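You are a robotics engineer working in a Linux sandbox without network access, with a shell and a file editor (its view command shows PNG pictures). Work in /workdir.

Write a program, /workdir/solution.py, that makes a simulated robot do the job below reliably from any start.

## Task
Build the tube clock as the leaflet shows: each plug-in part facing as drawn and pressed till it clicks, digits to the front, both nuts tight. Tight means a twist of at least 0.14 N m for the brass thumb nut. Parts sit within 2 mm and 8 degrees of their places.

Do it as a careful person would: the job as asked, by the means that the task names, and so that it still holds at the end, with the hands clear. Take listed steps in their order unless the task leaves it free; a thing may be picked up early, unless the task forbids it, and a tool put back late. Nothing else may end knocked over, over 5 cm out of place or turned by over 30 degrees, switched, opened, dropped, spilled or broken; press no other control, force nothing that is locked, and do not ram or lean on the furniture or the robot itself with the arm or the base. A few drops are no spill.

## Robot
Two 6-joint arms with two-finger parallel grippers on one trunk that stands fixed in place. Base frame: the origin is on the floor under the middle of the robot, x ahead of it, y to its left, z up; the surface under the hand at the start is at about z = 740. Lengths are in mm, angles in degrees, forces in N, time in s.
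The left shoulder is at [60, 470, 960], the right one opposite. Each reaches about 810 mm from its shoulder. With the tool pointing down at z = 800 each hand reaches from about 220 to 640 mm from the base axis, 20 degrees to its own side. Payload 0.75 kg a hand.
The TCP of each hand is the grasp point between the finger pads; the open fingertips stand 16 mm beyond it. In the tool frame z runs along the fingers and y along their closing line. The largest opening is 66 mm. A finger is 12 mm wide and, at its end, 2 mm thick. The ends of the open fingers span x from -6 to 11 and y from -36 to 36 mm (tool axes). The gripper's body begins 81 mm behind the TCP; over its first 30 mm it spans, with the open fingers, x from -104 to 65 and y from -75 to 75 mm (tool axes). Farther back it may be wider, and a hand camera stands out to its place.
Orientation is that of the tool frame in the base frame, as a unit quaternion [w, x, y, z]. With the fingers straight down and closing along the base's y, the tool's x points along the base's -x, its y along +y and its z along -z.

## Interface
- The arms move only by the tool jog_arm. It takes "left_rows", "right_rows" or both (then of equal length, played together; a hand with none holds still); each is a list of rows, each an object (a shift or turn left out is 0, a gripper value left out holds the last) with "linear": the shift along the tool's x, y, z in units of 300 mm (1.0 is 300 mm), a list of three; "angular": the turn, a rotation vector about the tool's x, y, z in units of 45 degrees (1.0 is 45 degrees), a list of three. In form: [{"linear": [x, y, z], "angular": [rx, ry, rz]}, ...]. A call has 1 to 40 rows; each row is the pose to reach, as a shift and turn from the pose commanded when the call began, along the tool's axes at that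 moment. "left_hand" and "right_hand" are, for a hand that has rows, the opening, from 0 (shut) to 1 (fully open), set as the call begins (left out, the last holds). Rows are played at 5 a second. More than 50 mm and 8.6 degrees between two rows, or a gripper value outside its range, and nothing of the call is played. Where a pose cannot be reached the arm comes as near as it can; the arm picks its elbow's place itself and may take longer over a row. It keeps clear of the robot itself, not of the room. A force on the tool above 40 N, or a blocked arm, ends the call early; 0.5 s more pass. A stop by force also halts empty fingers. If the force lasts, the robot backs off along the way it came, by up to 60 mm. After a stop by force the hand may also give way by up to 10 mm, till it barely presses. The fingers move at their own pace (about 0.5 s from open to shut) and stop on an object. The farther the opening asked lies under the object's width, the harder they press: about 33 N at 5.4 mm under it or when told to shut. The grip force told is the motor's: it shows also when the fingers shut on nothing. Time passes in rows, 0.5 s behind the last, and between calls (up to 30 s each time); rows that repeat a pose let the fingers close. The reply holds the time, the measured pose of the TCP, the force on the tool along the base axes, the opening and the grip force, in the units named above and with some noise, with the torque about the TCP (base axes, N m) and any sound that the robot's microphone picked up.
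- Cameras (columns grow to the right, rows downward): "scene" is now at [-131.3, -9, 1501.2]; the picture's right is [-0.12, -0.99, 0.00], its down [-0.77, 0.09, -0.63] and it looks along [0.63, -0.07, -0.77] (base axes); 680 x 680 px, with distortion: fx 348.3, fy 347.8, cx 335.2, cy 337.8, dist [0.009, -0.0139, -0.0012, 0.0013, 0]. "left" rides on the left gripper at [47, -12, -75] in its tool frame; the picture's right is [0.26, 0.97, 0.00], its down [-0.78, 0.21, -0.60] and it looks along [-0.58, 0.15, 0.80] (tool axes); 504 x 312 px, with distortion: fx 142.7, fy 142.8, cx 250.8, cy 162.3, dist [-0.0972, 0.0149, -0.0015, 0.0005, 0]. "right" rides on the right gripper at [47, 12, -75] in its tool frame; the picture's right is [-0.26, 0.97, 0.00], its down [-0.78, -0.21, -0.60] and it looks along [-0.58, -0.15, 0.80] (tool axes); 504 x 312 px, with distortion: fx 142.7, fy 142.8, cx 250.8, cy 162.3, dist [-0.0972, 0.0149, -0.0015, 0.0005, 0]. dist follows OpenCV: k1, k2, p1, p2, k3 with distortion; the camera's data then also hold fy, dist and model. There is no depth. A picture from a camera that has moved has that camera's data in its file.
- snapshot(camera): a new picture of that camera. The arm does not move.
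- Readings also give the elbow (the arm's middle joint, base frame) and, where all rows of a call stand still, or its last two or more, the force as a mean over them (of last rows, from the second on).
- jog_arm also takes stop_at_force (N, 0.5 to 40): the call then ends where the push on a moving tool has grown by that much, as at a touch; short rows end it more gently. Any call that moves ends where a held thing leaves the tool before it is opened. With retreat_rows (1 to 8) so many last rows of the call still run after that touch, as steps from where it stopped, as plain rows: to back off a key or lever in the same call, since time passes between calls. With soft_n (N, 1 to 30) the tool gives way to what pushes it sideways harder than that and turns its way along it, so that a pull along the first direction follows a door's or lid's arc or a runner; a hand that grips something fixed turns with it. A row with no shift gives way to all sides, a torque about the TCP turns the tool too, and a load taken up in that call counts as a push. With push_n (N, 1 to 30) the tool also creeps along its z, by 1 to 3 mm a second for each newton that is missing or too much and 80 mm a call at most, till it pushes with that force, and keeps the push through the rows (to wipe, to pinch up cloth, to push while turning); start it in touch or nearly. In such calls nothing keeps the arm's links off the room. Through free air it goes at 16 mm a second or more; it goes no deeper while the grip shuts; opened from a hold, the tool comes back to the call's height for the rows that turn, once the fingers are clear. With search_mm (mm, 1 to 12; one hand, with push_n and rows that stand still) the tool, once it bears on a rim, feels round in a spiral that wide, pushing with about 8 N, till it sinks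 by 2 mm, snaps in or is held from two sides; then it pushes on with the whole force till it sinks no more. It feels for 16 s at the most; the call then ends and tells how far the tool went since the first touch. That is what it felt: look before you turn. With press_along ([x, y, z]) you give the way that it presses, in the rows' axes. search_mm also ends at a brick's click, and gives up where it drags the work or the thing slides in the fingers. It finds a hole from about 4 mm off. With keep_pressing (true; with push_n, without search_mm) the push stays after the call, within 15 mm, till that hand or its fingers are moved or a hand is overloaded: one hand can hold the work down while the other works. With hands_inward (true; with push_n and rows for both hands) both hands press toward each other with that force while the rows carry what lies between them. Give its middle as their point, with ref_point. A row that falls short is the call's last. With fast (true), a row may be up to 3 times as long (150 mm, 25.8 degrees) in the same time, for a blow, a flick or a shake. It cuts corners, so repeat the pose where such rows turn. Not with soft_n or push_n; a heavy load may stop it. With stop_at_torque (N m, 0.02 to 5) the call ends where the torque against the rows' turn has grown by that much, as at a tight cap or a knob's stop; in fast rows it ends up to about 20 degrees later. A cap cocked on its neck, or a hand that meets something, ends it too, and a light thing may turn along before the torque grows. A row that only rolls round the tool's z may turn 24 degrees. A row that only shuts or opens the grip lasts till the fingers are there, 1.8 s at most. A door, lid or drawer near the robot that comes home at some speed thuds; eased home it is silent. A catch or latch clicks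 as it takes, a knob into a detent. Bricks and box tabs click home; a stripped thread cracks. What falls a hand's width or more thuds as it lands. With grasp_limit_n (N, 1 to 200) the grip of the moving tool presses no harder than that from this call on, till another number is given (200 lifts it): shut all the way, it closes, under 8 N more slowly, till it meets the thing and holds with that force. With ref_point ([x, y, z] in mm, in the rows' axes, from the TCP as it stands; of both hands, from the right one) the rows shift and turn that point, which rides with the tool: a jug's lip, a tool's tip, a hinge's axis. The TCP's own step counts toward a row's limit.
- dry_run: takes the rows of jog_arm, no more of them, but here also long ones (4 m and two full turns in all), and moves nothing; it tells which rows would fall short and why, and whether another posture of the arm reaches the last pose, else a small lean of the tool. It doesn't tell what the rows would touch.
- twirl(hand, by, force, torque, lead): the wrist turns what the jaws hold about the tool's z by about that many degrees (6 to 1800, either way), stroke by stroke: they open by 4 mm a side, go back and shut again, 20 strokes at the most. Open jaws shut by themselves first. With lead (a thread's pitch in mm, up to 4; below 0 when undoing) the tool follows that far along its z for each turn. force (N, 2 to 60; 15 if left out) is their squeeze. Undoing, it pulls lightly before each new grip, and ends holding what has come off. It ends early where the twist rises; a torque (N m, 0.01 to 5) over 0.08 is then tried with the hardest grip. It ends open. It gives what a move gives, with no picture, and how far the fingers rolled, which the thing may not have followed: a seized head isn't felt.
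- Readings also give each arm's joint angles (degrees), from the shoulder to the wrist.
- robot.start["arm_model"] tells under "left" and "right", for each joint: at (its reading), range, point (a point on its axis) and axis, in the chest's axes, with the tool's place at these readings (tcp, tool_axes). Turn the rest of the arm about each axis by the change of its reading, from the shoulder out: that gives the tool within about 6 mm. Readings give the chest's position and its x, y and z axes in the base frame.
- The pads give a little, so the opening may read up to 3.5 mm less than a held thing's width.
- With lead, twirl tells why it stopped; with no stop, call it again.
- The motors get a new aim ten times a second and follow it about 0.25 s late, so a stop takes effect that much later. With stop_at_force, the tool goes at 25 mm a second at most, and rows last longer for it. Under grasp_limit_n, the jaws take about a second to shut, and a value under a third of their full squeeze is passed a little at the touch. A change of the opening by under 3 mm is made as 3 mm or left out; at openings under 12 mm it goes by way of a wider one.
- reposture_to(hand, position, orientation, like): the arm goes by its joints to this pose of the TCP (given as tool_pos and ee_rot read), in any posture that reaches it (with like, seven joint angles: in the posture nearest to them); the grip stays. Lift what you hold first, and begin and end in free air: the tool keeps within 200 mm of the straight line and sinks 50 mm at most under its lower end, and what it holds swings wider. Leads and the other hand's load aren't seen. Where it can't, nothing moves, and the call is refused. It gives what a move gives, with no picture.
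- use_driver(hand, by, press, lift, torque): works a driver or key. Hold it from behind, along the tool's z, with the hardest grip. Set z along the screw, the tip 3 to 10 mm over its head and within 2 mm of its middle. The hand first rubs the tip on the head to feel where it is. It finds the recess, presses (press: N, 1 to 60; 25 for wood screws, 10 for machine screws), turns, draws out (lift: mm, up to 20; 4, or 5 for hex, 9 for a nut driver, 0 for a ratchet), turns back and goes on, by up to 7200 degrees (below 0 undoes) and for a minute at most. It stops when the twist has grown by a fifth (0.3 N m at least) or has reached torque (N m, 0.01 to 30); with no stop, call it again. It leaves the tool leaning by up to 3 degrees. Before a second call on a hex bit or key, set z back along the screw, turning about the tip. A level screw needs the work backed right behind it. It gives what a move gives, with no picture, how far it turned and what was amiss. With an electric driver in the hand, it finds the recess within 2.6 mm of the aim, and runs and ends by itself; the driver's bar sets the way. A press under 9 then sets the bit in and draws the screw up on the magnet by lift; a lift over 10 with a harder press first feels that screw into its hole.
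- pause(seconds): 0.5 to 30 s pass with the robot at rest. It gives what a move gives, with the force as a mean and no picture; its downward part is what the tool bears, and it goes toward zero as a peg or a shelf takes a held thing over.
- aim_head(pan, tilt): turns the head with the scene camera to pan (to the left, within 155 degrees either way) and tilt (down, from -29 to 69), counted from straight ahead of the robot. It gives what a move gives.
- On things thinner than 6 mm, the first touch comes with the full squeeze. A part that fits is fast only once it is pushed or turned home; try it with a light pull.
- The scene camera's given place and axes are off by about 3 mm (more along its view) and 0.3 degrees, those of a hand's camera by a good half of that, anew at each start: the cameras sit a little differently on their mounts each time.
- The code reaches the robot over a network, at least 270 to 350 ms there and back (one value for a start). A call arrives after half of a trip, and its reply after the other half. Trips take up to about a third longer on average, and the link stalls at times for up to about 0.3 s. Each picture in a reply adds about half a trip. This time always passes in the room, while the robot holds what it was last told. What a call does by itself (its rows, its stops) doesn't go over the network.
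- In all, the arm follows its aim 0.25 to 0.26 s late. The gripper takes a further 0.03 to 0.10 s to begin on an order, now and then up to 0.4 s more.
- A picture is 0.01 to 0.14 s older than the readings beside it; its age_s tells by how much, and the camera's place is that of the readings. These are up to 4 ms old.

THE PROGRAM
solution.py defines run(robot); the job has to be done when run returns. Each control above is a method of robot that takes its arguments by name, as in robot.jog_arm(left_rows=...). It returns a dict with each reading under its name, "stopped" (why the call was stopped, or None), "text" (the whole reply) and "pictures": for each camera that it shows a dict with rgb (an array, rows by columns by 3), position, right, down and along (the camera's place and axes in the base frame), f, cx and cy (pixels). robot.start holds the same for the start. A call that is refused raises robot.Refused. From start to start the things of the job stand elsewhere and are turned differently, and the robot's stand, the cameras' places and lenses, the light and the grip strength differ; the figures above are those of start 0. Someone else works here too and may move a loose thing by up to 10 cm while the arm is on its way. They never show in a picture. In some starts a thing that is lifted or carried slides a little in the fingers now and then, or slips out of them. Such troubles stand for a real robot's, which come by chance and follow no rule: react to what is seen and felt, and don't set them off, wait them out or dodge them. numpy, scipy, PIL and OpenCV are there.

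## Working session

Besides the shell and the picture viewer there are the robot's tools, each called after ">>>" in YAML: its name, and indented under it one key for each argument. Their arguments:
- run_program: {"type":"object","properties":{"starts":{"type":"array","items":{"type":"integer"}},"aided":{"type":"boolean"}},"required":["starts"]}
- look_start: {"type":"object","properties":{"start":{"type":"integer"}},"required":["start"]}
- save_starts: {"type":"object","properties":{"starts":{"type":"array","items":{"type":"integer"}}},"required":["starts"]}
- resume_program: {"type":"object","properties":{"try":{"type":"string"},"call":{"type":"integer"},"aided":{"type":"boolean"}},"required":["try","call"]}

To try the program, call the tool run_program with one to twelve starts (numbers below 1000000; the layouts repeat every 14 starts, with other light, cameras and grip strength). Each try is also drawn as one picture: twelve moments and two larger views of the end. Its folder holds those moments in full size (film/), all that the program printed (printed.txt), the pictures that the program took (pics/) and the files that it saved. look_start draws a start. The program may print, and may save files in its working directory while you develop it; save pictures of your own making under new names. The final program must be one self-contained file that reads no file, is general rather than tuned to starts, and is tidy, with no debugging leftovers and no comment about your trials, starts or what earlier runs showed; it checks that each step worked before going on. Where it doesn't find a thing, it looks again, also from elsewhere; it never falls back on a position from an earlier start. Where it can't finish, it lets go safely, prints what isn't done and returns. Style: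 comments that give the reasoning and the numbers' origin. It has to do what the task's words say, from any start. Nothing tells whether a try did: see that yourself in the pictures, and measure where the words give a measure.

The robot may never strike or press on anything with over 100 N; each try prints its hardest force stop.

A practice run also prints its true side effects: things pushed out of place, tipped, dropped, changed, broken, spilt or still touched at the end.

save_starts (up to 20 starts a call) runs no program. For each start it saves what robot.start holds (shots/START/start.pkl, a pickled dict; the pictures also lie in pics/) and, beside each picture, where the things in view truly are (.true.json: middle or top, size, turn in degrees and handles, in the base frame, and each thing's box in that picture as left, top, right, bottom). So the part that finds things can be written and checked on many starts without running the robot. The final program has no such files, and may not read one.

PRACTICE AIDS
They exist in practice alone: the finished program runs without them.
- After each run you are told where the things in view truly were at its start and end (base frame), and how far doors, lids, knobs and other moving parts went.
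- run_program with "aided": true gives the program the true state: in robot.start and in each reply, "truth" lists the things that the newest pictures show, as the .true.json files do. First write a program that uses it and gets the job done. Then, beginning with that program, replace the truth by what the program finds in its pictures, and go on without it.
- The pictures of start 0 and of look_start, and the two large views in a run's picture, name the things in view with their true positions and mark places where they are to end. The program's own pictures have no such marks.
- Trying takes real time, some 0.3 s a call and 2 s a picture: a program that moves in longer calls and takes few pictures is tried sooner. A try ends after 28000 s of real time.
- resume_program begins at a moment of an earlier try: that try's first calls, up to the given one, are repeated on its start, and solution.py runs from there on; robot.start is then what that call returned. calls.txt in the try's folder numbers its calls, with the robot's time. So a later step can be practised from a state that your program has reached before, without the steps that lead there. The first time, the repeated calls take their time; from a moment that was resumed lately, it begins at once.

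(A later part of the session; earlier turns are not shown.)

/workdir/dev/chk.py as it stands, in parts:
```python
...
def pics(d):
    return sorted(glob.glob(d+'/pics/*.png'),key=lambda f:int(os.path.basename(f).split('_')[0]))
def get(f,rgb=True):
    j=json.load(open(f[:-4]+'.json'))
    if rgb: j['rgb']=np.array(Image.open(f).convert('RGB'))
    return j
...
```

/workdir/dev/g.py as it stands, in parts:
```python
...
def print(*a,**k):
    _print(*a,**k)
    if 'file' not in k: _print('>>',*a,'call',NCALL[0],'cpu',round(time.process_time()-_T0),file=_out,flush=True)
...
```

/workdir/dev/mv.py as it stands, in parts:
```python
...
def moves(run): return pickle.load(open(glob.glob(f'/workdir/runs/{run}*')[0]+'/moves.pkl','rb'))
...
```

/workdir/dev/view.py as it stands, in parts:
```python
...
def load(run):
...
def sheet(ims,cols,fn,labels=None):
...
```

```bash
cd /workdir; cat src/70_bench.py src/82_handling.py src/90_run.py
```

```text
# ----------------------------------------------------------------------------
# What is known of the bench.
# ----------------------------------------------------------------------------

# The part of the table that the arms reach, as its middle and its half sizes.
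BENCH, BENCH_SPAN = np.array([515.0, -50.0, TABLE]), np.array([275.0, 470.0])
# Small parts lie on the wooden table, which ends some 400 mm to the left; the dark gap there would pass for one.
SMALL_BENCH, SMALL_SPAN = np.array([515.0, -135.0, TABLE]), np.array([275.0, 435.0])
# The table begins at x = 190, but the deck hides its first 50 mm from the head; parts are sought from 8 mm in.
FRONT, HIDDEN = 198.0, 240.0
# With the fingers leaning by 45 degrees a hand reaches the table this far from its shoulder.
FARTHEST = 740.0
# The deck that the arms stand on, as a box: the cameras show its front edge at x = 174, 98 mm above the table.
DECK = level(-126, 0, TABLE), (300, 620, 98)


class Thing:
    """A part; frame is the pose of its foot, on the base once it is mounted and else in the room."""

    def __init__(self, kind, frame, racked=False):
        # A tube may be racked, and any part perched: loose at its seat on the base.
        self.kind, self.frame, self.racked, self.perched = kind, frame, racked, False
        # Whether a hand's camera has made sure of it or has missed it, and how often a hand has failed to take it.
        self.seen, self.doubted, self.fumbles = False, False, 0
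        # A nut is snug once it is down and done once it is tight; a tube is done once it is seen to face the front.
        self.snug, self.done, self.tries = False, False, 0

    @property
    def sure(self):
        return self.racked or self.perched or (self.seen and not self.doubted)

    @property
    def on_table(self):
        return self.frame[2, 3] < TABLE + 6 and not self.racked

    def cloud(self):
        """Points on its outside, in its own frame."""
        size = self.kind.size
        return box_points((-size[0], -size[-2], 0), (size[0], size[-2], size[-1]), 15)


class Bench:
    """The poses of the base, the rack and the plate's rest, the loose and the mounted parts, and the head camera."""

    def __init__(self, link):
        self.link, self.lens = link, Lens(link.robot.start["pictures"]["scene"])
        # amiss is how far the head camera's given place is off, by the hands' account.
        self.lens.blur, self.amiss = 0.6, np.zeros(3)
        self.base = self.rack = self.rest = None
        self.loose, self.mounted = [], []
        # All specks in the last survey, and what stood out beside the parts before any was touched.
        self.clutter, self.fixtures = np.zeros((0, 3)), None
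        # Where a part was sought in vain, and where each kind of part was last lost.
        self.failures, self.lost = [], {}
        # The kind of each part that was sought in vain since the hands last combed the bench.
        self.eluded = []
        # Whether a hand has missed the base or the rack since the head last looked.
        self.stale = False

    def wanted(self, name):
        """The places on the base that still lack this kind of part."""
        return [level(*place) for place in dict(STEPS)[name]
                if not any(thing.kind.name == name and apart(thing.frame, pose(place)) < 5 for thing in self.mounted)]

    def of_kind(self, name):
        return [thing for thing in self.loose if thing.kind.part == name]

    def racked(self):
        return [thing for thing in self.loose if thing.racked]

    def clock(self):
        """The model of the base with what is on it."""
        return BASE + [solid.moved(*thing.frame[:3, 3]) for thing in self.mounted for solid in thing.kind.solids]

    def stock(self):
        """The model of the rack with the tubes that are left in it."""
        places = [(inv(self.rack) @ tube.frame)[:3, 3] for tube in self.racked()]
        return RACK + [solid.moved(*place) for place in places for solid in TUBE_SKETCH]

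    def boxes(self, but=None):
        """All that the hands must keep clear of."""
        boxes = [DECK] + [(thing.frame, thing.kind.size) for thing in self.loose if thing is not but]
        if self.base is not None and (but is None or but.kind.name != "base"):
            boxes.append((self.base, KINDS["base"].size))
            boxes += [(self.base @ level(x, RING_Y, 0), (12, RING_TOP)) for x in RINGS]
            boxes += [(self.base @ level(side * STUD_X, STUD_Y, 0), (2.5, STUD)) for side in (1, -1)]
            boxes += [(self.base @ thing.frame, thing.kind.size) for thing in self.mounted if thing is not but]
        if self.rest is not None and (but is None or but.kind.name != "plate"):
            boxes.append((self.rest, (85, 30, 12)))
        return boxes + ([] if self.rack is None else [(self.rack, KINDS["rack"].size)])

    def picture(self):
        """A picture by the head camera, without the hands."""
        picture = self.link.call("snapshot", camera="scene")["pictures"]["scene"]
        shot = Shot(picture["rgb"], self.lens, shifted(camera_pose(picture), self.amiss))
        hands = np.zeros(shot.hidden.shape, np.uint8)
        for arm in self.link.arms:
            cv2.fillPoly(hands, [cv2.convexHull(shot.pixels(carry(arm.tool, hand_points(WIDEST))).astype(np.int32))], 1)
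        return shot.without(grow(hands, 6))

    def mend(self, by):
        """Corrects all that the head camera has told by a shift that the hands have found."""
        self.amiss, self.clutter = self.amiss + by, self.clutter + by
        for thing in self.loose:
            thing.frame = shifted(thing.frame, by)
        if self.fixtures is not None:
            self.fixtures.camera = shifted(self.fixtures.camera, by)
        self.rack, self.rest = (None if frame is None else shifted(frame, by) for frame in (self.rack, self.rest))

    def find_large(self, shot, kind, solids, sketch=None):
        """The pose at which a large thing fits a picture best, if it fits well.

        The search's score and the fit's are multiplied; 0.3 asks for about 0.55 of each.
        """
        best = 0.3, None
        for score, frame in search_large(shot, kind, sketch or kind.sketch, BENCH, BENCH_SPAN):
            match = fit(shot, solids, frame, (20, 20, *ON_TABLE, 10), (2, 1, 0), judged=0)
            if score * match.score > best[0] and match.shown > 0.5:
                best = score * match.score, upright(match.frame, frame[2, 3])
        return best[1]

    def find_again(self, shot, kind, solids, frame):
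        """Looks where a large thing stood before it looks everywhere."""
        if frame is not None:
            match = fit(shot, solids, upright(frame, TABLE), (10, 10, *ON_TABLE, 5), (2, 1, 0), judged=0)
            if match.score > 0.55:
                return upright(match.frame, TABLE)
        return self.find_large(shot, kind, solids, None if solids is kind.solids else solids)

    def move_base(self, base):
        """What lies loose on the base goes with it."""
        for thing in self.loose:
            if thing.perched:
                thing.frame = base @ inv(self.base) @ thing.frame
        self.base = base

    def move_rack(self, rack):
        """The rack looks the same half a turn round; its tubes go with it the shorter way."""
        if rack[:2, 0] @ self.rack[:2, 0] < 0:
            rack = rack @ level(0, 0, 0, 180)
        for tube in self.racked():
            tube.frame = rack @ inv(self.rack) @ tube.frame
        self.rack = rack

    def find_base(self, shot):
        base = self.find_again(shot, KINDS["base"], self.clock() if self.mounted else BASE, self.base)
        if base is not None:
            self.move_base(base)
        return base is not None

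    def find_rack(self, shot):
        if self.rack is None:
            rack = self.rack = self.find_large(shot, KINDS["rack"], FULL_RACK)
            if rack is not None:
                self.loose += [Thing(KINDS["tube"], rack @ level(x, y, RACK_FLOOR), True) for x, y in HOLES]
        else:
            rack = self.find_again(shot, KINDS["rack"], self.stock(), self.rack)
            if rack is not None:
                self.move_rack(rack)
        return rack is not None

    def find_plate(self, shot):
        plate = self.find_large(shot, KINDS["plate"], RESTING_PLATE)
        if plate is not None:
            self.loose.append(Thing(KINDS["plate"], plate))
            if self.rest is None:
                self.rest = upright(plate, TABLE)

    def places(self, shot, middle, span, fixtures=None):
        """The plainest specks within span of middle that lie on the wooden table and within reach."""
        return [place for place in specks(shot, middle, span, fixtures)
                if place[0] > FRONT and place[1] < SMALL_BENCH[1] + SMALL_SPAN[1]
                and min(norm((place - arm.shoulder)[:2]) for arm in self.link.arms) < FARTHEST][:45]

    def find_small(self, shot, middle, span):
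        """Hands the specks out to the kinds of part still missing, the best fits first.

        Most parts score over 0.7, but a neighbour or a dark mat can bring that down to what other kits' parts get.
        So the plain finds are taken out of the picture before the doubtful ones are sought.
        """
        for least in (0.7, -np.inf):
            shot, offers = self.bare(shot), []
            places, new_places = (self.places(shot, middle, span, fixtures) for fixtures in (None, self.fixtures))
            for name in filter(self.missing, LIES):
                found = [] if name == "tube" else search_small(shot, KINDS[name], places)
                # A sliver of something dark beside a hidden spot can pass for a part, so a whole view counts for more.
                found = [(score - 0.4 * shot.hidden[shot.cover(KINDS[name].solids, frame, 1)].mean(), frame)
                         for score, frame in found if score > 0.4]
                if name in self.lost:
                    # A fallen part may look like anything from afar; the nearer and plainer specks are the likelier.
                    found += [(0.65 - norm(place - self.lost[name]) / 1500 - 0.01 * rank, pose(place))
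                              for rank, place in enumerate(new_places)]
                things = [(score, Thing(KINDS[name], frame)) for score, frame in found]
                offers += [(score - 0.2 * self.misses(thing), thing) for score, thing in things]
            for score, thing in sorted(offers, key=first_of, reverse=True):
                if (score > least and self.missing(thing.kind.name) and self.misses(thing) < 3
                        and room_around(carry(thing.frame, [5 * Z]), self.boxes()) > 4):
                    self.loose.append(thing)

    def misses(self, thing):
        """How often this kind of part was sought in vain about where this one is."""
        return sum(name == thing.kind.part and apart(frame, thing.frame) < 14 for name, frame in self.failures)

    def put_by(self, thing):
        """Notes that a part was not found at its place.  It may be there all the same, and lie askew."""
        thing.doubted = True
        self.failures.append((thing.kind.part, thing.frame))
        self.eluded.append(thing.kind.part)
        # A single miss of what only the head has seen is likelier to be a mix-up than a fall.
        if thing.seen or self.misses(thing) > 1:
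            self.lost.setdefault(thing.kind.part, thing.frame[:3, 3])
        # The survey takes these on trust, so they are struck off here.
        if (thing.perched or thing.racked) and self.misses(thing) >= 2:
            self.loose.remove(thing)
            self.miss(thing.kind.part, thing.frame)

    def miss(self, name, frame):
        """Notes where a part has gone missing.  The head can overlook a stray tube, so a hand looks there first."""
        self.lost[name] = frame[:3, 3]
        if name == "tube":
            self.loose.append(Thing(KINDS[name], upright(frame, TABLE)))
            self.loose[-1].seen = True

    def book(self, thing, seat, height):
        """Notes a part as mounted."""
        thing.frame = pose((*seat[:2, 3], height))
        self.mounted.append(thing)

    def perch(self, thing, seat):
        """Notes that a part lies loose at its seat, a little above home."""
        thing.frame, thing.perched, thing.racked = self.base @ shifted(seat, Z), True, False
        self.loose.append(thing)

    def lose(self, thing, frame):
        """Notes that a part has left a hand at that pose.  Over its seat, it has likely dropped into that.

        A nut is never taken off its stud again: its thread may have caught, and then it would lift the whole clock.
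        """
        if thing.kind.name == "base" or thing in self.mounted:
            return
        for seat in self.wanted(thing.kind.part):
            if apart(self.base @ seat, frame) < 4:
                return self.book(thing, seat, NUT_LOOSE) if thing.kind.name == "nut" else self.perch(thing, seat)
        self.miss(thing.kind.part, frame)

    def floor(self, middle, span):
        """Points 2 mm apart on the table or the rack's top, within span of middle."""
        steps = np.arange(-span, span + 1, 2.0)
        points = np.array([(middle[0] + x, middle[1] + y, TABLE) for x in steps for y in steps])
        if self.rack is not None:
            points[:, 2] += RACK_TOP * (np.abs(carry(inv(self.rack), points))[:, :2] < KINDS["rack"].size[:2]).all(1)
        return points

    def fumble(self, thing):
        """Notes that a part was not got hold of.  It may have toppled, and at every third time it is doubted."""
        thing.fumbles += 1
        self.lost.setdefault(thing.kind.part, thing.frame[:3, 3])
        if thing.doubted or thing.fumbles % 3 == 0:
            self.put_by(thing)

    def missing(self, name):
        """Whether fewer such parts are known than the clock still needs."""
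        return len(self.of_kind(name)) < len(self.wanted(name))

    def eludes(self, name):
        """Whether the head seems not to see a kind of part.  One wrong guess may only mean that it was moved."""
        things = self.of_kind(name)
        return not things or (self.eluded.count(name) >= 2 and not any(thing.sure for thing in things))

    def bare(self, shot):
        """A picture without the things that have been found."""
        shot = shot.without(shot.cover(self.clock(), self.base, 1))
        if self.rack is not None:
            shot = shot.without(shot.cover(self.stock(), self.rack, 1))
        for thing in self.loose:
            if thing.kind.name == "plate":
                shot = shot.without(shot.cover([Solid((0, 0, 108, 29), -12, 3, "gold")], thing.frame, 1))
            elif not thing.racked:
                shot = shot.without(shot.cover(thing.kind.solids, thing.frame, 2))
        return shot

    @staticmethod
    def stays(thing, shot):
        """Whether a part is still taken to be where it was.  If so it keeps its name, whatever else has turned up."""
        if thing.sure:
            return True
< truncated lines 289-309 >
...nother, in units of its play: twice at the middle, then round it.
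PECKS = 1.4 * np.array([(0, 0), (0, 0), (1, 0), (-1, 0), (0, 1), (0, -1), (0, 0), (2, 0), (-2, 0), (1, 1), (-1, -1),
                        (1, -1), (-1, 1), (0, 2), (0, -2), (0, 0)])


class Mouth:
    """An opening or a stud of the base, as the pose there of a part whose foot just meets it; aside shifts the aim."""

    def __init__(self, bench, seat, height, play):
        self.bench, self.play = bench, play
        self.place, self.aside = pose((*seat[:2, 3], height), seat), (0, 0)

    @property
    def frame(self):
        return self.bench.base @ shifted(self.place, (*self.aside, 0))

    def tool(self, arm, above):
        """The tool's pose with the held part that far above."""
        return shifted(self.frame, above * Z) @ inv(arm.hold)

    def feet(self, arm, tool):
        """How far the held part's feet are from their places, with the tool at that pose."""
        return carry(inv(self.frame) @ tool @ arm.hold, arm.held.kind.feet) - arm.held.kind.feet

    def depth(self, arm):
        """How far the held part is in; the plate counts by the hole that is held up most."""
        return -self.feet(arm, arm.tool)[:, 2].max()


class Handling(Looking):
    """The robot's ways of moving things."""

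    def take(self, thing, goals, rough=False):
        """Takes a thing with a grip that serves for one of the goals.  Gives the arm and that goal, or None."""
        for _ in range(4):
            misses = thing.fumbles + self.bench.misses(thing)
            choice = plan(self.ready(), thing, goals, self.bench.boxes(thing), rough, misses)
            if choice is None:
                return None
            arm, grip, goal = choice
            if self.approach(arm, thing, grip):
                try:
                    self.close_on(arm, thing, grip)
                except Trouble:
                    self.bench.fumble(thing)
                    raise
                # Slowly at first, as a tube stands 11 mm deep in the rack.
                arm.move(raised(arm, arm.tool, 15), pace=5, free=False)
                arm.move(raised(arm, arm.tool, 15), pace=8)
                self.check_hold(arm)
                return arm, goal
        raise Trouble(f"no steady view of the {thing.kind.name}")

    def approach(self, arm, thing, grip):
        """Brings the open fingers over a thing, looking twice.  Tells whether the grip still serves."""
        planned = thing.frame
        # The last look is taken with the fingertips just above the thing.
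        close = pose(Z * (6 + thing.kind.size[-1] - carry(grip.tool, TIP)[2]) / grip.tool[2, 2])
        arm.grip(grip.opening)
        self.go(arm, thing.frame @ grip.tool @ pose(-50 * Z))
        for span in (30, 8):
            self.see_loose(arm, thing, span)
            tool = thing.frame @ grip.tool
            if ((np.abs(gap(thing.frame, planned)[[2, 5]]) > (6, 12)).any() or arm.leeway(tool) < 0
                    or room_cost(tool, grip.opening, self.bench.boxes(thing), 0) == np.inf):
                return False
            arm.settle(tool @ close, 1.2, 1 if span > 8 else 2)
        return True

    def feel_table(self, arm, thing, grip):
        """Lets the open fingertips down on the table beside a part.

        Far from the base the arm's height is some 3 mm off, and the pictures' error lies along their line of sight.
        """
        tool, sight = thing.frame @ grip.tool, thing.frame[:3, 3] - (arm.tool @ arm.mount)[:3, 3]
        below = shifted(tool, Z * (thing.frame[2, 3] - 6 - carry(tool, PAD)[:, 2].min()))
        arm.move(tool, below, pace=4, free=False)
        felt = carry(arm.tool, PAD)[:, 2].min() - thing.frame[2, 3]
        if felt > 6:
            raise Trouble(f"a finger has come down on something beside the {thing.kind.name}")
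        thing.frame = shifted(thing.frame, sight * np.clip(felt, -5, 4) / sight[2])

    def descend(self, arm, tool):
        """Lets the open fingers down round a thing.  The joints are so soft that one that lands on it does no harm."""
        arm.move(tool, pace=4, free=False)
        if arm.tool[2, 3] > tool[2, 3] + 5:
            raise Trouble("a finger has come down on something")

    def close_on(self, arm, thing, grip):
        """Grips a thing, and checks by the opening that it is held."""
        name = thing.kind.name
        if thing.on_table and name not in ("base", "tube"):
            self.feel_table(arm, thing, grip)
        tool = thing.frame @ grip.tool
        self.descend(arm, tool)
        # Closing shakes the joints loose and the hand may sink, which matters where the pads have only 4 mm to hold.
        for attempt in range(4):
            if attempt:
                arm.grip(grip.opening)
            arm.settle(tool, 0.9, 3, height=1.5)
            before = arm.tool
            arm.grip(0)
            off = max(abs(frame[2, 3] - tool[2, 3]) for frame in (before, arm.tool))
            if off < (2.5 if name in DEEP_GRIPS else 1.2):
                break
        # The pads give by 3.5 mm at most.
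        if not grip.narrowest - 4.5 < arm.opening < grip.width + 2:
            # Fingers that shut on air or on a bare stud tell that it is not there at all.
            thing.doubted = arm.opening < 5
            self.let_go(arm, max(grip.opening - arm.opening, 3))
            raise Trouble(f"the {name} is not square between the fingers")
        arm.held, arm.grasp, arm.emptied, arm.hold = thing, grip, False, inv(arm.tool) @ thing.frame
        # The pads have drawn the thing to their middle.
        arm.hold[1, 3] = inv(grip.tool)[1, 3]
        if thing in self.bench.loose:
            self.bench.loose.remove(thing)
        self.see_gripped(arm)

    def let_go(self, arm, gape=8):
        """Opens by gape and draws back along the fingers, slowly while they are beside the part."""
        arm.ease()
        arm.grip(min(arm.opening + gape, WIDEST))
        arm.held = None
        arm.move(arm.tool @ pose(-14 * Z), pace=4, free=False)
        arm.move(arm.tool @ pose(-36 * Z), pace=12)

    def hover(self, arm, mouth):
        """Brings the held part just over a mouth."""
        self.go(arm, mouth.tool(arm, 25))
        for above in (8, 3.5):
            self.see_both(arm)
            arm.move(mouth.tool(arm, above), pace=6)

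    def lift_off(self, arm, mouth):
        """Takes the held part 3.5 mm above a mouth, if it is near enough to touch."""
        if mouth.depth(arm) > -1.2:
            arm.ease()
            arm.move(shifted(arm.tool, Z * (mouth.depth(arm) + 3.5)), pace=3, free=False)

    def pecks(self, arm, mouth):
        """Shifts a mouth's aim from try to try, with a new picture before every other one."""
        # Each miss swings a tube a degree or so between the pads, so it is taken afresh after half of the tries.
        for count, aside in enumerate(PECKS[:7] if arm.held.kind.name == "tube" else PECKS):
            if count and count % 2 == 0:
                self.lift_off(arm, mouth)
                self.see_both(arm)
            mouth.aside = aside * mouth.play
            yield count
        raise Trouble(f"the {arm.held.kind.name} does not go into its place")

    def land(self, arm, mouth, depth):
        """Lets the held part down by that depth below a mouth.  Gives how far it got.

        The joints stick and slip by a millimetre, so the hand tries poses in the air till one of them is right.
        """
        self.lift_off(arm, mouth)
        for tries in range(14):
            above = -mouth.depth(arm)
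            miss = np.linalg.norm(mouth.feet(arm, arm.tool_at(arm.dipped(arm.joints, above)))[:, :2], axis=1).max()
            if miss < mouth.play * (1 + 0.08 * tries) and 1.2 < above < 6:
                break
            goal = arm.joints_for(mouth.tool(arm, 0))
            arm.follow([arm.dipped(goal, -above if 2 < above < 5 else -3.5)], free=above > 1.2)
        self.check_hold(arm)
        arm.dip(depth - mouth.depth(arm))
        arm.pushed = True
        return mouth.depth(arm)

    def lower(self, arm, mouth, depth):
        """Takes the held part on down by steps, as long as it follows.  A step that is blocked pushes with 7 N."""
        while mouth.depth(arm) < depth - 1.5:
            goal = min(mouth.depth(arm) + 7, depth + 1)
            arm.move(mouth.tool(arm, -goal), pace=3, free=False)
            self.check_hold(arm)
            if goal > depth or mouth.depth(arm) < goal - 4:
                break

    def insert(self, arm, mouth, depth):
        """Takes the held part into a hole or over a stud, and on to that depth."""
        self.hover(arm, mouth)
        for _ in self.pecks(arm, mouth):
            if self.land(arm, mouth, 4) > 1.5:
                self.lower(arm, mouth, min(depth, 6.5))
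                # A part that stands on the edge may have slid up in the fingers instead.
                self.see_both(arm)
                if mouth.depth(arm) > min(0.5 * depth, 3.2):
                    return self.lower(arm, mouth, depth)

    def set_down(self, arm, goal):
        """Lowers the held thing on to a level place, 3 mm farther than it should go."""
        bench, thing = self.bench, arm.held
        self.go(arm, shifted(goal @ inv(arm.hold), 18 * Z))
        if thing.kind.name == "tube":
            self.see_swing(arm)
        arm.settle(shifted(goal @ inv(arm.hold), 14 * Z), 1.0, 2)
        self.check_hold(arm)
        arm.move(shifted(goal @ inv(arm.hold), -3 * Z), pace=3, free=False)
        if goal is not thing.frame:
            thing.racked = thing.perched = False
        middle = arm.tool @ arm.hold @ pose(Z * thing.kind.size[-1] / 2)
        thing.frame = upright(middle, TABLE if thing.kind.fallen else goal[2, 3])
        # A part that was rolled is taken to stand till it is looked at.
        if tilt_of(goal) > 30:
            thing.kind = KINDS[thing.kind.part]
        if thing.kind.name == "base":
            bench.base = thing.frame
        else:
            bench.loose.append(thing)
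        self.let_go(arm, 14)

    def spare_places(self, thing, avoid, hand_over=False):
        """Goals for a part on the open table, with room round them.

        They are near the part and within easy reach of an arm; to hand it over, they are as near as can be to both.
        """
        bench = self.bench
        # The base is given 20 mm more all round, and a place 38 mm: half of an open hand and the part's own doubt.
        boxes = bench.boxes(thing) + [(avoid, (130, 55, 20))] + [(pose(place), (12, 10)) for place in bench.clutter]
        places = []
        for place in (np.array([x, y, TABLE]) for x in range(290, 521, 25) for y in range(-375, 276, 25)):
            reaches = [norm((place - arm.shoulder)[:2]) for arm in self.ready()]
            if room_around(place[None] + 5 * Z, boxes) > 38 and (hand_over or min(reaches) < 540):
                places.append((0.05 * max(reaches) if hand_over else 0.01 * norm(place - thing.frame[:3, 3]), place))
        goals = [(cost, level(*place, yaw))
                 for cost, place in sorted(places, key=first_of)[:12] for yaw in ALL_ROUND[::2]]
        if thing.kind.fallen:
            # It has to be rolled on from there.
            tool = rolling_grip(thing.kind, 45).tool
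            goals = [(cost + min(30, room_cost(goal @ tool, 40, boxes)
                                 + min(reach_cost(arm, goal @ tool) for arm in self.ready())), goal)
                     for cost, goal in goals]
        return goals

    def shift(self, thing, avoid, hand_over=False):
        """Takes a part to a free place where it is easy to get at."""
        taken = self.take(thing, self.spare_places(thing, avoid, hand_over), rough=True)
        if taken is None:
            self.bench.fumble(thing)
            raise Trouble(f"the {thing.kind.name} is out of reach")
        self.set_down(*taken)

    def stand_up(self, thing):
        """Gets a part that may have fallen back on its foot, by quarter turns.

        Low over the table the hand leans through 85 degrees at the most, and the part tips on by itself.
        """
        for _ in range(7):
            (self.examine_tube if thing.kind.part == "tube" else self.examine)(thing)
            if not thing.kind.fallen:
                return
            angles = [90] if thing.kind.part == "tube" else [85, 80, 75, 70]
            taken = self.take(thing, [(cost + 90 - angle, goal @ rolled(thing.kind, angle))
                                      for cost, goal in self.spare_places(thing, self.bench.base) for angle in angles])
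            if taken is None:
                self.shift(thing, self.bench.base)
            else:
                self.set_down(*taken)
        raise Trouble(f"the {thing.kind.part} does not stand up")

    def put_back(self, arm):
        """Sets the held thing down on a free place, or else where it came from."""
        bench, thing = self.bench, arm.held
        if bench.stale and thing.kind.name != "base":
            shot = next(self.head_pictures())
            bench.find_base(shot)
            bench.find_rack(shot)
        goals, boxes = [] if thing.kind.large else self.spare_places(thing, bench.base), bench.boxes(thing)
        goals = [(cost + reach_cost(arm, goal @ inv(arm.hold), 20), goal) for cost, goal in goals + [(20, thing.frame)]]
        goals = [(cost + room_cost(goal @ inv(arm.hold), arm.opening + 14, boxes, 0), goal)
                 for cost, goal in sorted(goals, key=first_of)[:30] if cost < np.inf]
        self.set_down(arm, min(goals + [(1e3, thing.frame)], key=first_of)[1])

    def clear_hands(self):
        """Gets both hands empty and up from the work."""
        for arm in self.arms:
            if arm.held in self.bench.mounted:
                self.let_go(arm, 14)
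            elif not arm.parked:
                arm.ease()
                arm.move(raised(arm, arm.tool, 40), pace=6, free=False)
            self.check_hold(arm)
            if arm.held is not None:
                self.put_back(arm)


# What another try may mend.  The last two come from a picture so poor that it breaks a fit's arithmetic.
SETBACKS = (Trouble, ValueError, cv2.error)


def finish(job):
    """Builds on after each trouble, till the same step has failed twenty times."""
    failures, left = 0, None
    while failures < 20:
        try:
            if failures:
                job.clear_hands()
            job.build()
            break
        except (*SETBACKS, job.link.robot.Refused) as trouble:
            print(f"Trouble: {trouble}.")
            failures, left = failures + 1 if job.left_to_do() == left else 1, job.left_to_do()
    try:
        job.clear_hands()
        for arm in job.arms:
            job.park(arm)
    except (*SETBACKS, job.link.robot.Refused) as trouble:
        print(f"Trouble: {trouble}.")
    print("Not done: " + ", ".join(job.left_to_do()) + "." if job.left_to_do() else "The clock is built.")


def run(robot):
    finish(Job(robot))
```

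```bash
cd /workdir; export OMP_NUM_THREADS=1; sed -n '28,58p' runs/069_start62/calls.txt | cut -c1-200; ls runs/069_start62/pics | head -30; cat dev/m6.py
```

```text
28 89.0 s jog_arm
29 90.6 s jog_arm
30 93.2 s jog_arm
31 94.8 s jog_arm
32 96.5 s jog_arm
33 98.0 s jog_arm
34 99.6 s jog_arm
35 101.2 s jog_arm
36 101.5 s snapshot
37 104.0 s jog_arm
38 105.8 s jog_arm
39 108.2 s jog_arm
40 109.8 s jog_arm
41 111.4 s jog_arm
42 114.0 s jog_arm
43 115.6 s jog_arm
44 117.2 s jog_arm
45 119.4 s jog_arm
46 121.6 s jog_arm
47 123.2 s jog_arm
48 127.0 s jog_arm
49 127.3 s snapshot
50 130.2 s jog_arm
51 130.5 s snapshot
52 133.0 s jog_arm
53 134.6 s jog_arm
54 136.4 s jog_arm
55 138.0 s jog_arm
56 140.8 s jog_arm
57 145.4 s jog_arm
58 145.7 s snapshot
000_left.json
000_left.png
000_right.json
000_right.png
000_scene.json
000_scene.png
009_scene.json
009_scene.png
013_left.json
013_left.png
016_left.json
016_left.png
018_left.json
018_left.png
021_left.json
021_left.png
024_left.json
024_left.png
027_left.json
027_left.png
030_left.json
030_left.png
034_left.json
034_left.png
036_left.json
036_left.png
048_left.json
048_left.png
064_left.json
064_left.png
from chk import *
d='/workdir/runs/'+sys.argv[1]; lo,hi=int(sys.argv[2]),int(sys.argv[3])
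F=[f for f in pics(d) if lo<=int(os.path.basename(f).split('_')[0])<=hi]
for f in F:
    c=campose(get(f,False)); print(os.path.basename(f)[:-4],'' if 'scene' in f else c[:3,3].round().astype(int),end=' | ')
if len(sys.argv)>4: F=[f for f in F if os.path.basename(f).split('_')[0].lstrip('0') in sys.argv[4:]]
F=F[:20]
ims=[get(f)['rgb'] for f in F]
ims=[up(i[250:480,200:580],1.0) if i.shape[0]>600 else up(i,.75) for i in ims]
sheet(ims,4,'/workdir/v/a.png',[os.path.basename(f) for f in F])
```

View /workdir/runs/069_start62/film.png

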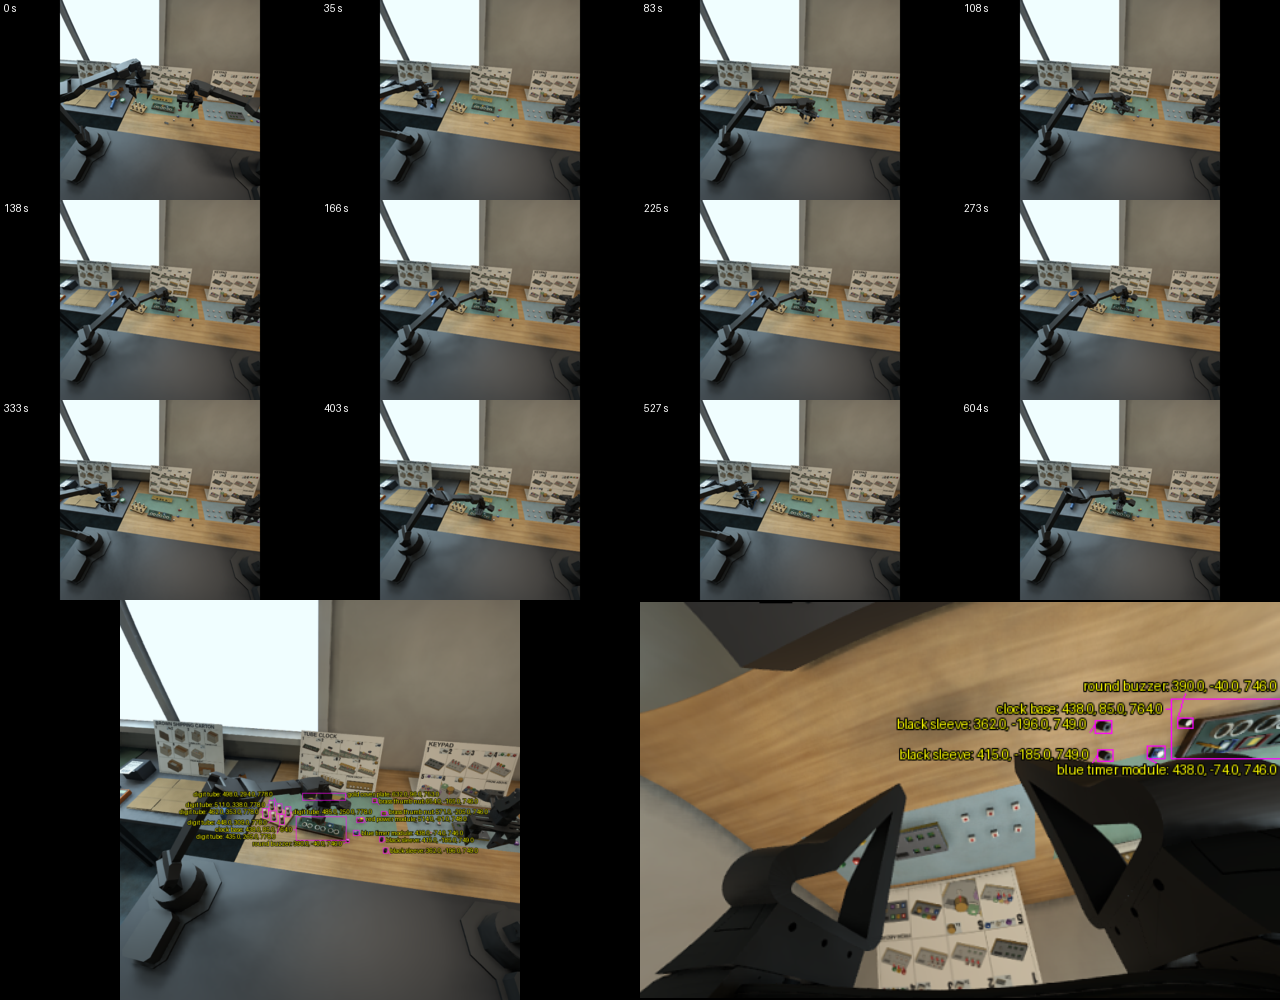

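```bash
cd /workdir/dev; export OMP_NUM_THREADS=1; python - <<'E'
from chk import *
d='/workdir/runs/069_start62'
F=[f for f in pics(d) if 'left' in f and 30<=int(os.path.basename(f).split('_')[0])<=140][:8]
sheet([get(f)['rgb'] for f in F],3,'/workdir/v/a.png',[os.path.basename(f) for f in F])
E
sed -n '/def let_go/,/def hover/p' ../src/82_handling.py | head -5; sed -n '/    def grip/,/^    def [a-z_]*(self.*):$/p' ../src/50_arm.py
```

```text
    def let_go(self, arm, gape=8):
        """Opens by gape and draws back along the fingers, slowly while they are beside the part."""
        arm.ease()
        arm.grip(min(arm.opening + gape, WIDEST))
        arm.held = None
    def grip(self, opening):
        """The fingers take some 0.6 s, which is three rows."""
        return self.play([self.order] * 3, **{self.side + "_hand": opening / WIDEST})

    def look(self):
```

View /workdir/v/a.png

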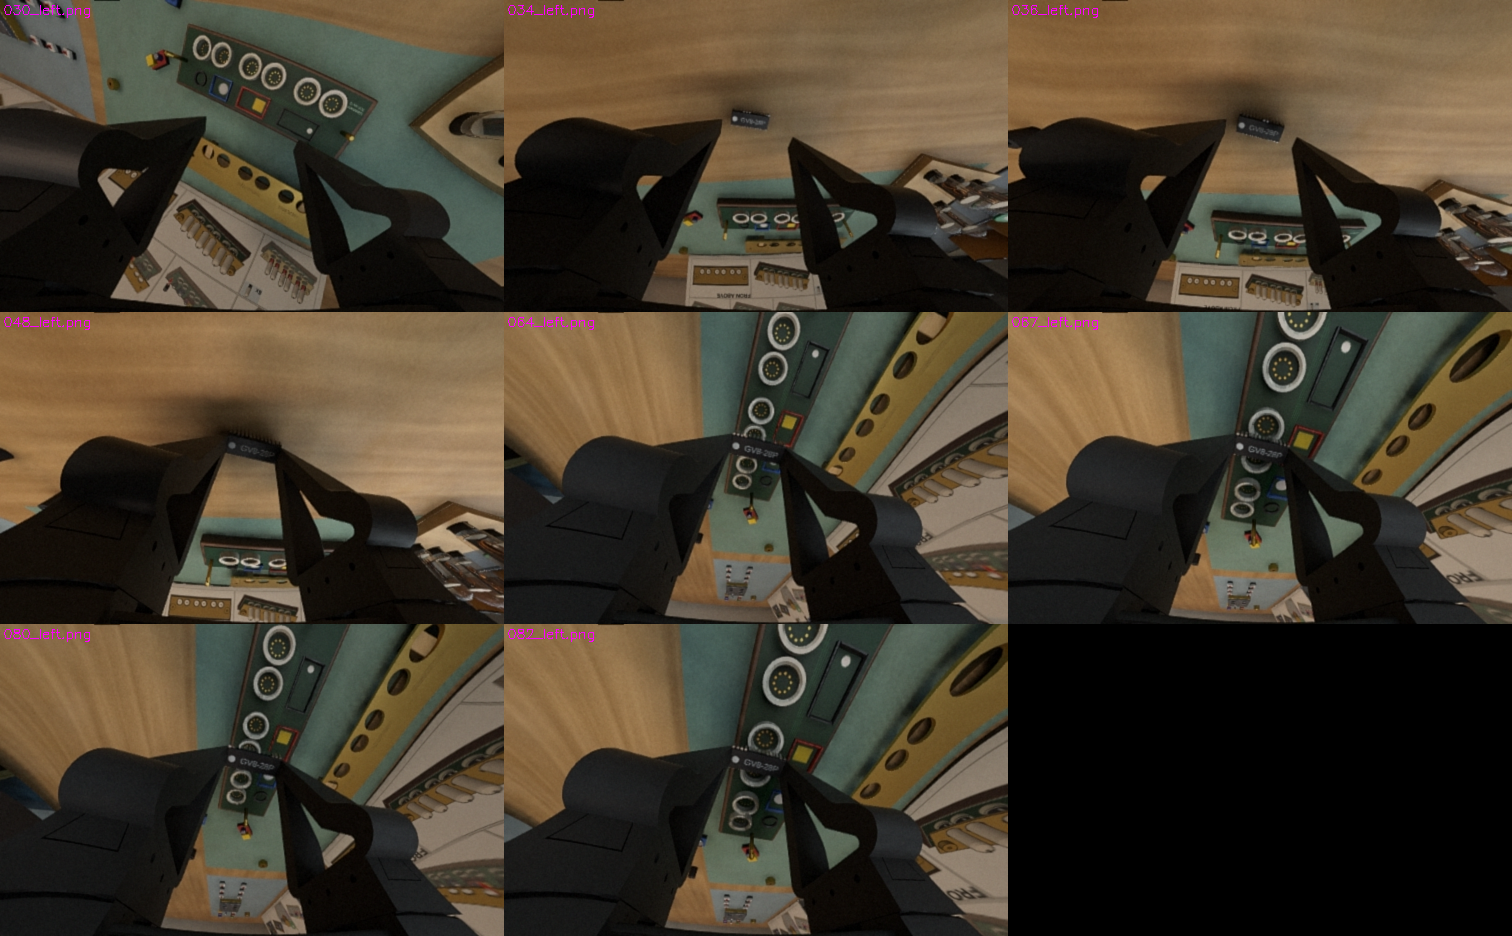

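```bash
cd /workdir/dev; export OMP_NUM_THREADS=1; python - <<'E'
import pickle
M=pickle.load(open('/workdir/runs/069_start62/moves.pkl','rb'))
for m in M:
    if 28<=m[1]<=80: print(m[0],m[1],m[2].round(1),m[8],m[9])
E
cat ../src/50_arm.py
```

```text
left 28 [-57.8  51.   65.6   2.2  63.4 -39.1] 50.0 None
left 29 [-57.7  51.   65.5   2.2  63.4 -39.1] 50.0 None
left 32 [-57.7  52.6  65.2   2.2  61.9 -39.1] 50.0 None
left 33 [-57.7  52.6  65.2   2.2  62.  -38.9] 50.0 None
left 34 [-57.7  52.6  64.8   2.2  62.3 -39.2] 50.0 None
left 38 [-57.7  50.2  64.1   2.   65.6 -38.8] 34.9 chip
left 39 [-48.5  47.6  67.2   2.   65.3 -13.8] 34.9 chip
left 40 [-48.8  49.4  67.4   2.2  63.2 -14.3] 34.9 chip
left 41 [-48.8  49.4  67.9   2.2  62.3 -13.9] 34.9 chip
left 46 [-48.9  46.   66.6   2.2  66.4 -14.4] 49.0 None
left 48 [-43.7  65.3  25.7   2.4  89.2  57.9] 35.6 None
left 50 [-43.6  66.3  32.2   2.4  81.   57.9] 35.6 None
left 52 [-43.7  66.6  31.6   2.6  81.4  57.9] 35.6 None
left 53 [-43.6  67.2  30.5   2.4  82.   57.9] 35.6 None
left 57 [-10.1 -19.4 130.4   1.5  68.4  -4.6] 35.6 None
left 60 [-43.9  66.8  23.3   3.4  90.6  57.1] 35.6 None
left 62 [-43.7  66.4  32.2   2.3  81.5  57.8] 35.6 None
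left 64 [-43.6  66.7  31.7   2.2  81.4  58. ] 35.6 None
left 65 [-43.6  67.3  30.5   2.3  82.   57.8] 35.6 None
left 67 [-43.6  67.5  30.9   2.3  81.1  57.9] 35.6 None
left 68 [-43.7  66.9  32.2   2.5  80.2  57.8] 35.6 None
left 69 [-43.7  67.2  31.4   2.5  80.9  57.9] 35.6 None
left 74 [-43.2  65.   31.5   2.6  85.4  57.5] 38.2 None
left 77 [ -9.6 -20.3 130.9   1.5  68.4  -4.8] 38.2 None
left 80 [-44.3  66.3  26.2   3.4  89.   57.1] 34.2 None


# ----------------------------------------------------------------------------
# The arms.
# ----------------------------------------------------------------------------

# Link lengths as robot.start["arm_model"] gives them.
UPPER_ARM, FOREARM, HAND = np.array([59.55, 0.0, 300.0]), 300.0, 199.7
TOOL_DOWN = np.diag([-1.0, 1.0, -1.0])
# The joints' ranges from the same model, less a few degrees; the wrist is kept bent, off its singular line.
LOWEST, HIGHEST = np.array([-120.0, -60, 14, -110, 6, -170]), np.array([120.0, 69, 150, 110, 122, 170])
# Friction: a joint stays put until its order leads by SLACK degrees, and then stops within SCATTER.
SLACK = np.array([0.11, 0.8, 0.32, 0.2, 0.12, 0.12])
SCATTER = np.array([0.06, 0.07, 0.11, 0.1, 0.14, 0.14])
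# N m for each degree by which an order leads its joint, from force readings against a fixed stop.
STIFFNESS = np.array([1.6, 4.6, 4.0, 1.0, 2.1, 0.25])
SHOULDER, WRIST = np.eye(6)[[1, 5]]


def quaternion_axes(quaternion):
    w, x, y, z = quaternion
    return Rotation.from_quat([x, y, z, w]).as_matrix()


def pointing(heading, lean=0.0, toward=None):
    """Tool axes with the camera on the near side as one looks along heading, and the fingers
    leaning from straight down toward that heading or another one."""
    way = heading_vector(heading if toward is None else toward)
    return turn(np.cross(way, Z) * lean) @ turn(Z * heading) @ TOOL_DOWN


def camera_pose(picture):
    left, _, right = np.linalg.svd(np.stack([picture["right"], picture["down"], picture["along"]], 1))
    return pose(picture["position"], left @ right)


class Kinematics:
    """An arm's six joints, counted about the base's z or y when all stand at 0."""

    def __init__(self, shoulder):
        self.shoulder = np.asarray(shoulder, float)

    def chain(self, joints):
        """The tool's pose and its Jacobian (mm and degrees for a degree)."""
        axes, place, lines = np.eye(3), self.shoulder, []
        links = (0 * Z, UPPER_ARM, FOREARM * Z, 0 * Z, 0 * Z, HAND * Z)
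        for angle, axis, link in zip(joints, (Z, Y, Y, Z, Y, Z), links):
            lines.append((axes @ axis, place))
            axes = axes @ turn(axis * angle)
            place = place + axes @ link
        directions, points = np.array(lines).transpose(1, 0, 2)
        return pose(place, axes), np.c_[np.radians(np.cross(directions, place - points)), directions].T

    def forward(self, joints):
        return self.chain(joints)[0]

    def inverse(self, tool):
        """The joints for a pose with the elbow up and the wrist bent down, or None beyond reach."""
        wrist = tool[:3, 3] - HAND * tool[:3, 2] - self.shoulder
        out, far, upper = np.hypot(*wrist[:2]), norm(wrist), norm(UPPER_ARM)
        cosine = (upper ** 2 + far ** 2 - FOREARM ** 2) / (2 * upper * far)
        if abs(cosine) >= 1:
            return None
        waist = np.degrees(np.arctan2(wrist[1], wrist[0]))
        first = np.arctan2(out, wrist[2]) - np.arccos(cosine)
        second = np.degrees(np.arctan2(out - upper * np.sin(first), wrist[2] - upper * np.cos(first)))
        shoulder = np.degrees(first - np.arctan2(UPPER_ARM[0], UPPER_ARM[2]))
        rest = (turn(Z * waist) @ turn(Y * second)).T @ tool[:3, :3]
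        roll, bend, spin = np.degrees([np.arctan2(rest[1, 2], rest[0, 2]), np.arccos(np.clip(rest[2, 2], -1, 1)),
                                       np.arctan2(rest[2, 1], -rest[2, 0])])
        return np.array([waist, shoulder, second - shoulder, roll, bend, spin])


class Arm(Kinematics):
    """An arm with its camera.  Poses are those of the real fingers, not the ones that the motors tell."""

    def __init__(self, link, side):
        start = link.robot.start
        super().__init__(np.add(start["chest position"], start["arm_model"][side]["point"][1]))
        self.link, self.side = link, side
        self.signs = np.ones(6) if side == "right" else np.array([-1.0, 1, 1, -1, 1, -1])
        # What calibration finds: the joints' zero errors, the shoulder's shift and the fingers' pose on the wrist.
        self.offsets, self.stand, self.bend = np.zeros(6), np.zeros(3), np.eye(4)
        self.read(start)
        # The joints as last ordered; how far they hang below an order and lag behind it, and the doubt about both.
        self.order = self.joints.copy()
        self.sag, self.slack = np.zeros(6), SLACK.copy()
        self.unsure = np.array([np.diag([0.3, 0.2 * slack]) ** 2 for slack in SLACK])
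        self.lens = Lens(start["pictures"][side])
        self.told_mount = inv(self.forward(self.joints)) @ camera_pose(start["pictures"][side])
        self.mount = self.told_mount.copy()
        self.brightest = np.zeros((self.lens.height, self.lens.width), np.float32)
        self.views, self.parked = [], False
        # What the hand holds and by which grip, its pose in the tool's frame and the picture that told so,
        # whether it has met anything since, and whether the robot has told of its loss.
        self.held = self.grasp = self.hold = self.glimpse = None
        self.pushed = self.emptied = False
        link.arms.append(self)

    def read(self, reply):
        """The joint readings are rounded to 0.1 degrees, a millimetre at the tool; the pose sharpens them."""
        # The third of the seven readings is of a joint that this arm lacks.
        joints = np.delete(reply[self.side + "_joint angles"], 2) * self.signs
        told = pose(reply[self.side + "_tool_pos"], quaternion_axes(reply[self.side + "_ee_rot"]))
        tool, jacobian = self.chain(joints)
        weights = 1 / np.array([0.1, 0.1, 0.1, 0.05, 0.05, 0.05])
        rows = np.vstack([jacobian * weights[:, None], np.eye(6) / 0.04])
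        self.joints = joints + np.linalg.lstsq(rows, np.r_[gap(told, tool) * weights, np.zeros(6)], rcond=None)[0]
        self.opening = float(reply[self.side + "_opening"])

    def tool_at(self, joints):
        return shifted(self.forward(joints + self.offsets), self.stand) @ self.bend

    @property
    def tool(self):
        return self.tool_at(self.joints)

    def solve(self, tool):
        """The joint readings at which the real fingers have this pose, or None."""
        joints = self.inverse(shifted(tool, -self.stand) @ inv(self.bend))
        return None if joints is None else joints - self.offsets

    def joints_for(self, tool):
        joints = self.solve(tool)
        if joints is None:
            raise Trouble(f"a pose is beyond the {self.side} arm's reach")
        return joints

    def leeway(self, tool):
        """By how many degrees the joints stay inside their ranges at this pose; below 0 it is out of reach."""
        joints = self.solve(tool)
        return -90.0 if joints is None else float(np.minimum(joints - LOWEST, HIGHEST - joints).min())

    def outward(self, point):
        return heading_of(point - self.shoulder)

    def play(self, orders, **options):
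        """Sends a list of joint orders as rows.  Gives the last reply.

        A call takes 40 rows of up to 50 mm and 8.6 degrees; a tenth of each step is kept in hand.
        """
        steps, last, self.parked = [], self.order, False
        for order in orders:
            step = gap(self.forward(order), self.forward(last))
            count = int(max(norm(step[:3]) / 44, norm(step[3:]) / 7.8)) + 1
            steps += [last + (order - last) * (k + 1) / count for k in range(count)]
            last = order
        for first in range(0, len(steps), 40):
            part, back = steps[first:first + 40], inv(self.forward(self.order))
            moves = [back @ self.forward(order) for order in part]
            rows = [{"linear": (move[:3, 3] / 300).tolist(), "angular": (turn_of(move) / 45).tolist()}
                    for move in moves]
            reply = self.link.call("jog_arm", **{self.side + "_rows": rows}, **options)
            self.order = part[-1]
            # After a stop the robot takes the measured pose as its order.
            if reply["stopped"] or "out of reach" in reply["text"]:
                self.order = self.joints.copy()
                self.emptied = self.emptied or "left the tool" in str(reply["stopped"])
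                reply["short"] = True
                break
        return reply

    def follow(self, path, hold=2, free=True, **options):
        """Takes the joints along a path, each led by its slack, and then eases them.

        Only a move through free air tells anything about sag and slack.
        """
        orders, last, way = [], self.joints, np.zeros(6)
        start = self.joints
        for joints in path:
            moving = np.abs(joints - last) > SCATTER / 2
            way = np.where(moving, np.sign(joints - last), way)
            last = np.where(moving, joints, last)
            orders.append(joints + self.sag + way * self.slack)
        reply = self.play(orders + orders[-1:] * hold + [path[-1] + self.sag], **options)
        if "force on the tool" in str(reply["stopped"]):
            raise Trouble(f"the {self.side} hand has met something")
        if free and "short" not in reply:
            self.learn(path[-1] - self.joints, way, np.abs(path[-1] - start).max())
        return reply

    def learn(self, short, way, travel):
        """A Kalman step for each joint's sag and slack, from how far it fell short.

        Both change with the posture, so they are the less sure the farther the arm has gone.
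        """
        for k in range(6):
            self.unsure[k] += np.diag([0.015 + 0.01 * min(travel, 30), 0.001 * min(travel, 30)]) ** 2
            if way[k]:
                effect = np.array([1.0, way[k]])
                gain = self.unsure[k] @ effect / (effect @ self.unsure[k] @ effect + SCATTER[k] ** 2)
                self.sag[k] += gain[0] * short[k]
                self.slack[k] = np.clip(self.slack[k] + gain[1] * short[k], SLACK[k] / 2, SLACK[k] * 2)
                self.unsure[k] -= np.outer(gain, effect @ self.unsure[k])

    def line(self, target, pace=30.0, first=None):
        """Joint positions along the straight way to a pose, pace mm apart; the wrist turns the way its range allows."""
        first = self.joints if first is None else first
        start, goal = self.tool_at(first), self.joints_for(target)
        spin = goal[5] - first[5]
        step = gap(target @ pose(axes=turn(-Z * spin)), start)
        count = int(max(norm(step[:3]) / pace, norm(step[3:]) / 5, abs(spin) / 6.5)) + 1
        path = []
        for k in range(1, count):
            joints = self.solve(nudged(start, step * k / count) @ pose(axes=turn(Z * spin * k / count)))
            even = first + (goal - first) * k / count
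            if joints is None or (np.minimum(joints - LOWEST, HIGHEST - joints)[:5] < 0).any():
                joints = even
            joints[5] = even[5] + wrap(joints[5] - even[5])
            path.append(joints)
        return path + [goal]

    def move(self, *targets, pace=30.0, **options):
        path = [self.joints]
        for target in targets:
            path += self.line(target, pace, path[-1])
        return self.follow(path[1:], **options)

    def settle(self, target, within=0.6, tries=4, height=0.5):
        """Moves to a pose again and again until the readings have the fingers there; height is that error's weight."""
        for _ in range(tries):
            miss = gap(target, self.tool)
            if norm(miss[:3] * (1, 1, height)) < within and norm(miss[3:]) < 0.7:
                break
            self.move(target, pace=12)

    def lead(self, force, torque=(0, 0, 0)):
        """By how much the orders must lead the joints for the tool to exert this force and torque."""
        jacobian = self.chain(self.joints)[1]
        return (np.degrees(force) @ jacobian[:3] / 1000 + np.asarray(torque) @ jacobian[3:]) / STIFFNESS

    def press(self, force, at=(0, 0, 0), rows=6, **options):
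        """Builds up a force at a point of the tool.  A plain order to go down would push sideways too, half as hard."""
        lead = self.lead(force, np.cross(self.tool[:3, :3] @ at, force) / 1000)
        # Friction takes the first part of each lead.
        lead += np.clip(lead, -self.slack, self.slack) * 0.7
        start, end = self.order, self.joints + self.sag + lead
        ramp = [start + (end - start) * (k + 1) / rows for k in range(rows)]
        return self.play(ramp + [end] * 3, **options)

    def dipped(self, joints, by):
        """The joints with the tool let down so far by the shoulder alone."""
        return joints + SHOULDER * by / -self.chain(joints)[1][2, 1]

    def dip(self, by):
        """Lets the tool down with only one joint moving, which strays half as far as a straight move does."""
        end = self.order + SHOULDER * (self.dipped(self.joints, by) + self.sag + self.slack - self.order)
        return self.play([self.order + (end - self.order) * share for share in (0.5, 0.7, 0.85, 1, 1, 1)])

    def ease(self):
        """Takes all push off the tool, so that it does not spring aside when it comes free."""
        rest = self.joints + self.sag
        return self.play([(self.order + rest) / 2] + [rest] * 3)

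    def grip(self, opening):
        """The fingers take some 0.6 s, which is three rows."""
        return self.play([self.order] * 3, **{self.side + "_hand": opening / WIDEST})

    def look(self):
        picture = self.link.call("snapshot", camera=self.side)["pictures"][self.side]
        if self.opening > WIDEST - 0.5:
            self.brightest = np.maximum(self.brightest, picture["rgb"].mean(2, dtype=np.float32))
        return Shot(picture["rgb"], self.lens, self.tool @ self.mount, finger_mask(self.lens, self.mount, self.opening))


class Link:
    """The way to the robot.  latched tells whether the last sound was a part clicking home, not one coming free."""

    def __init__(self, robot):
        self.robot, self.arms, self.latched = robot, [], False

    def call(self, name, **arguments):
        reply = getattr(self.robot, name)(**arguments)
        heard = str(reply.get("heard"))
        if "snap" in heard or "pop" in heard:
            self.latched = heard.rfind("snap") > heard.rfind("pop")
        if "left_tool_pos" in reply:
            for arm in self.arms:
                arm.read(reply)
        return reply
```

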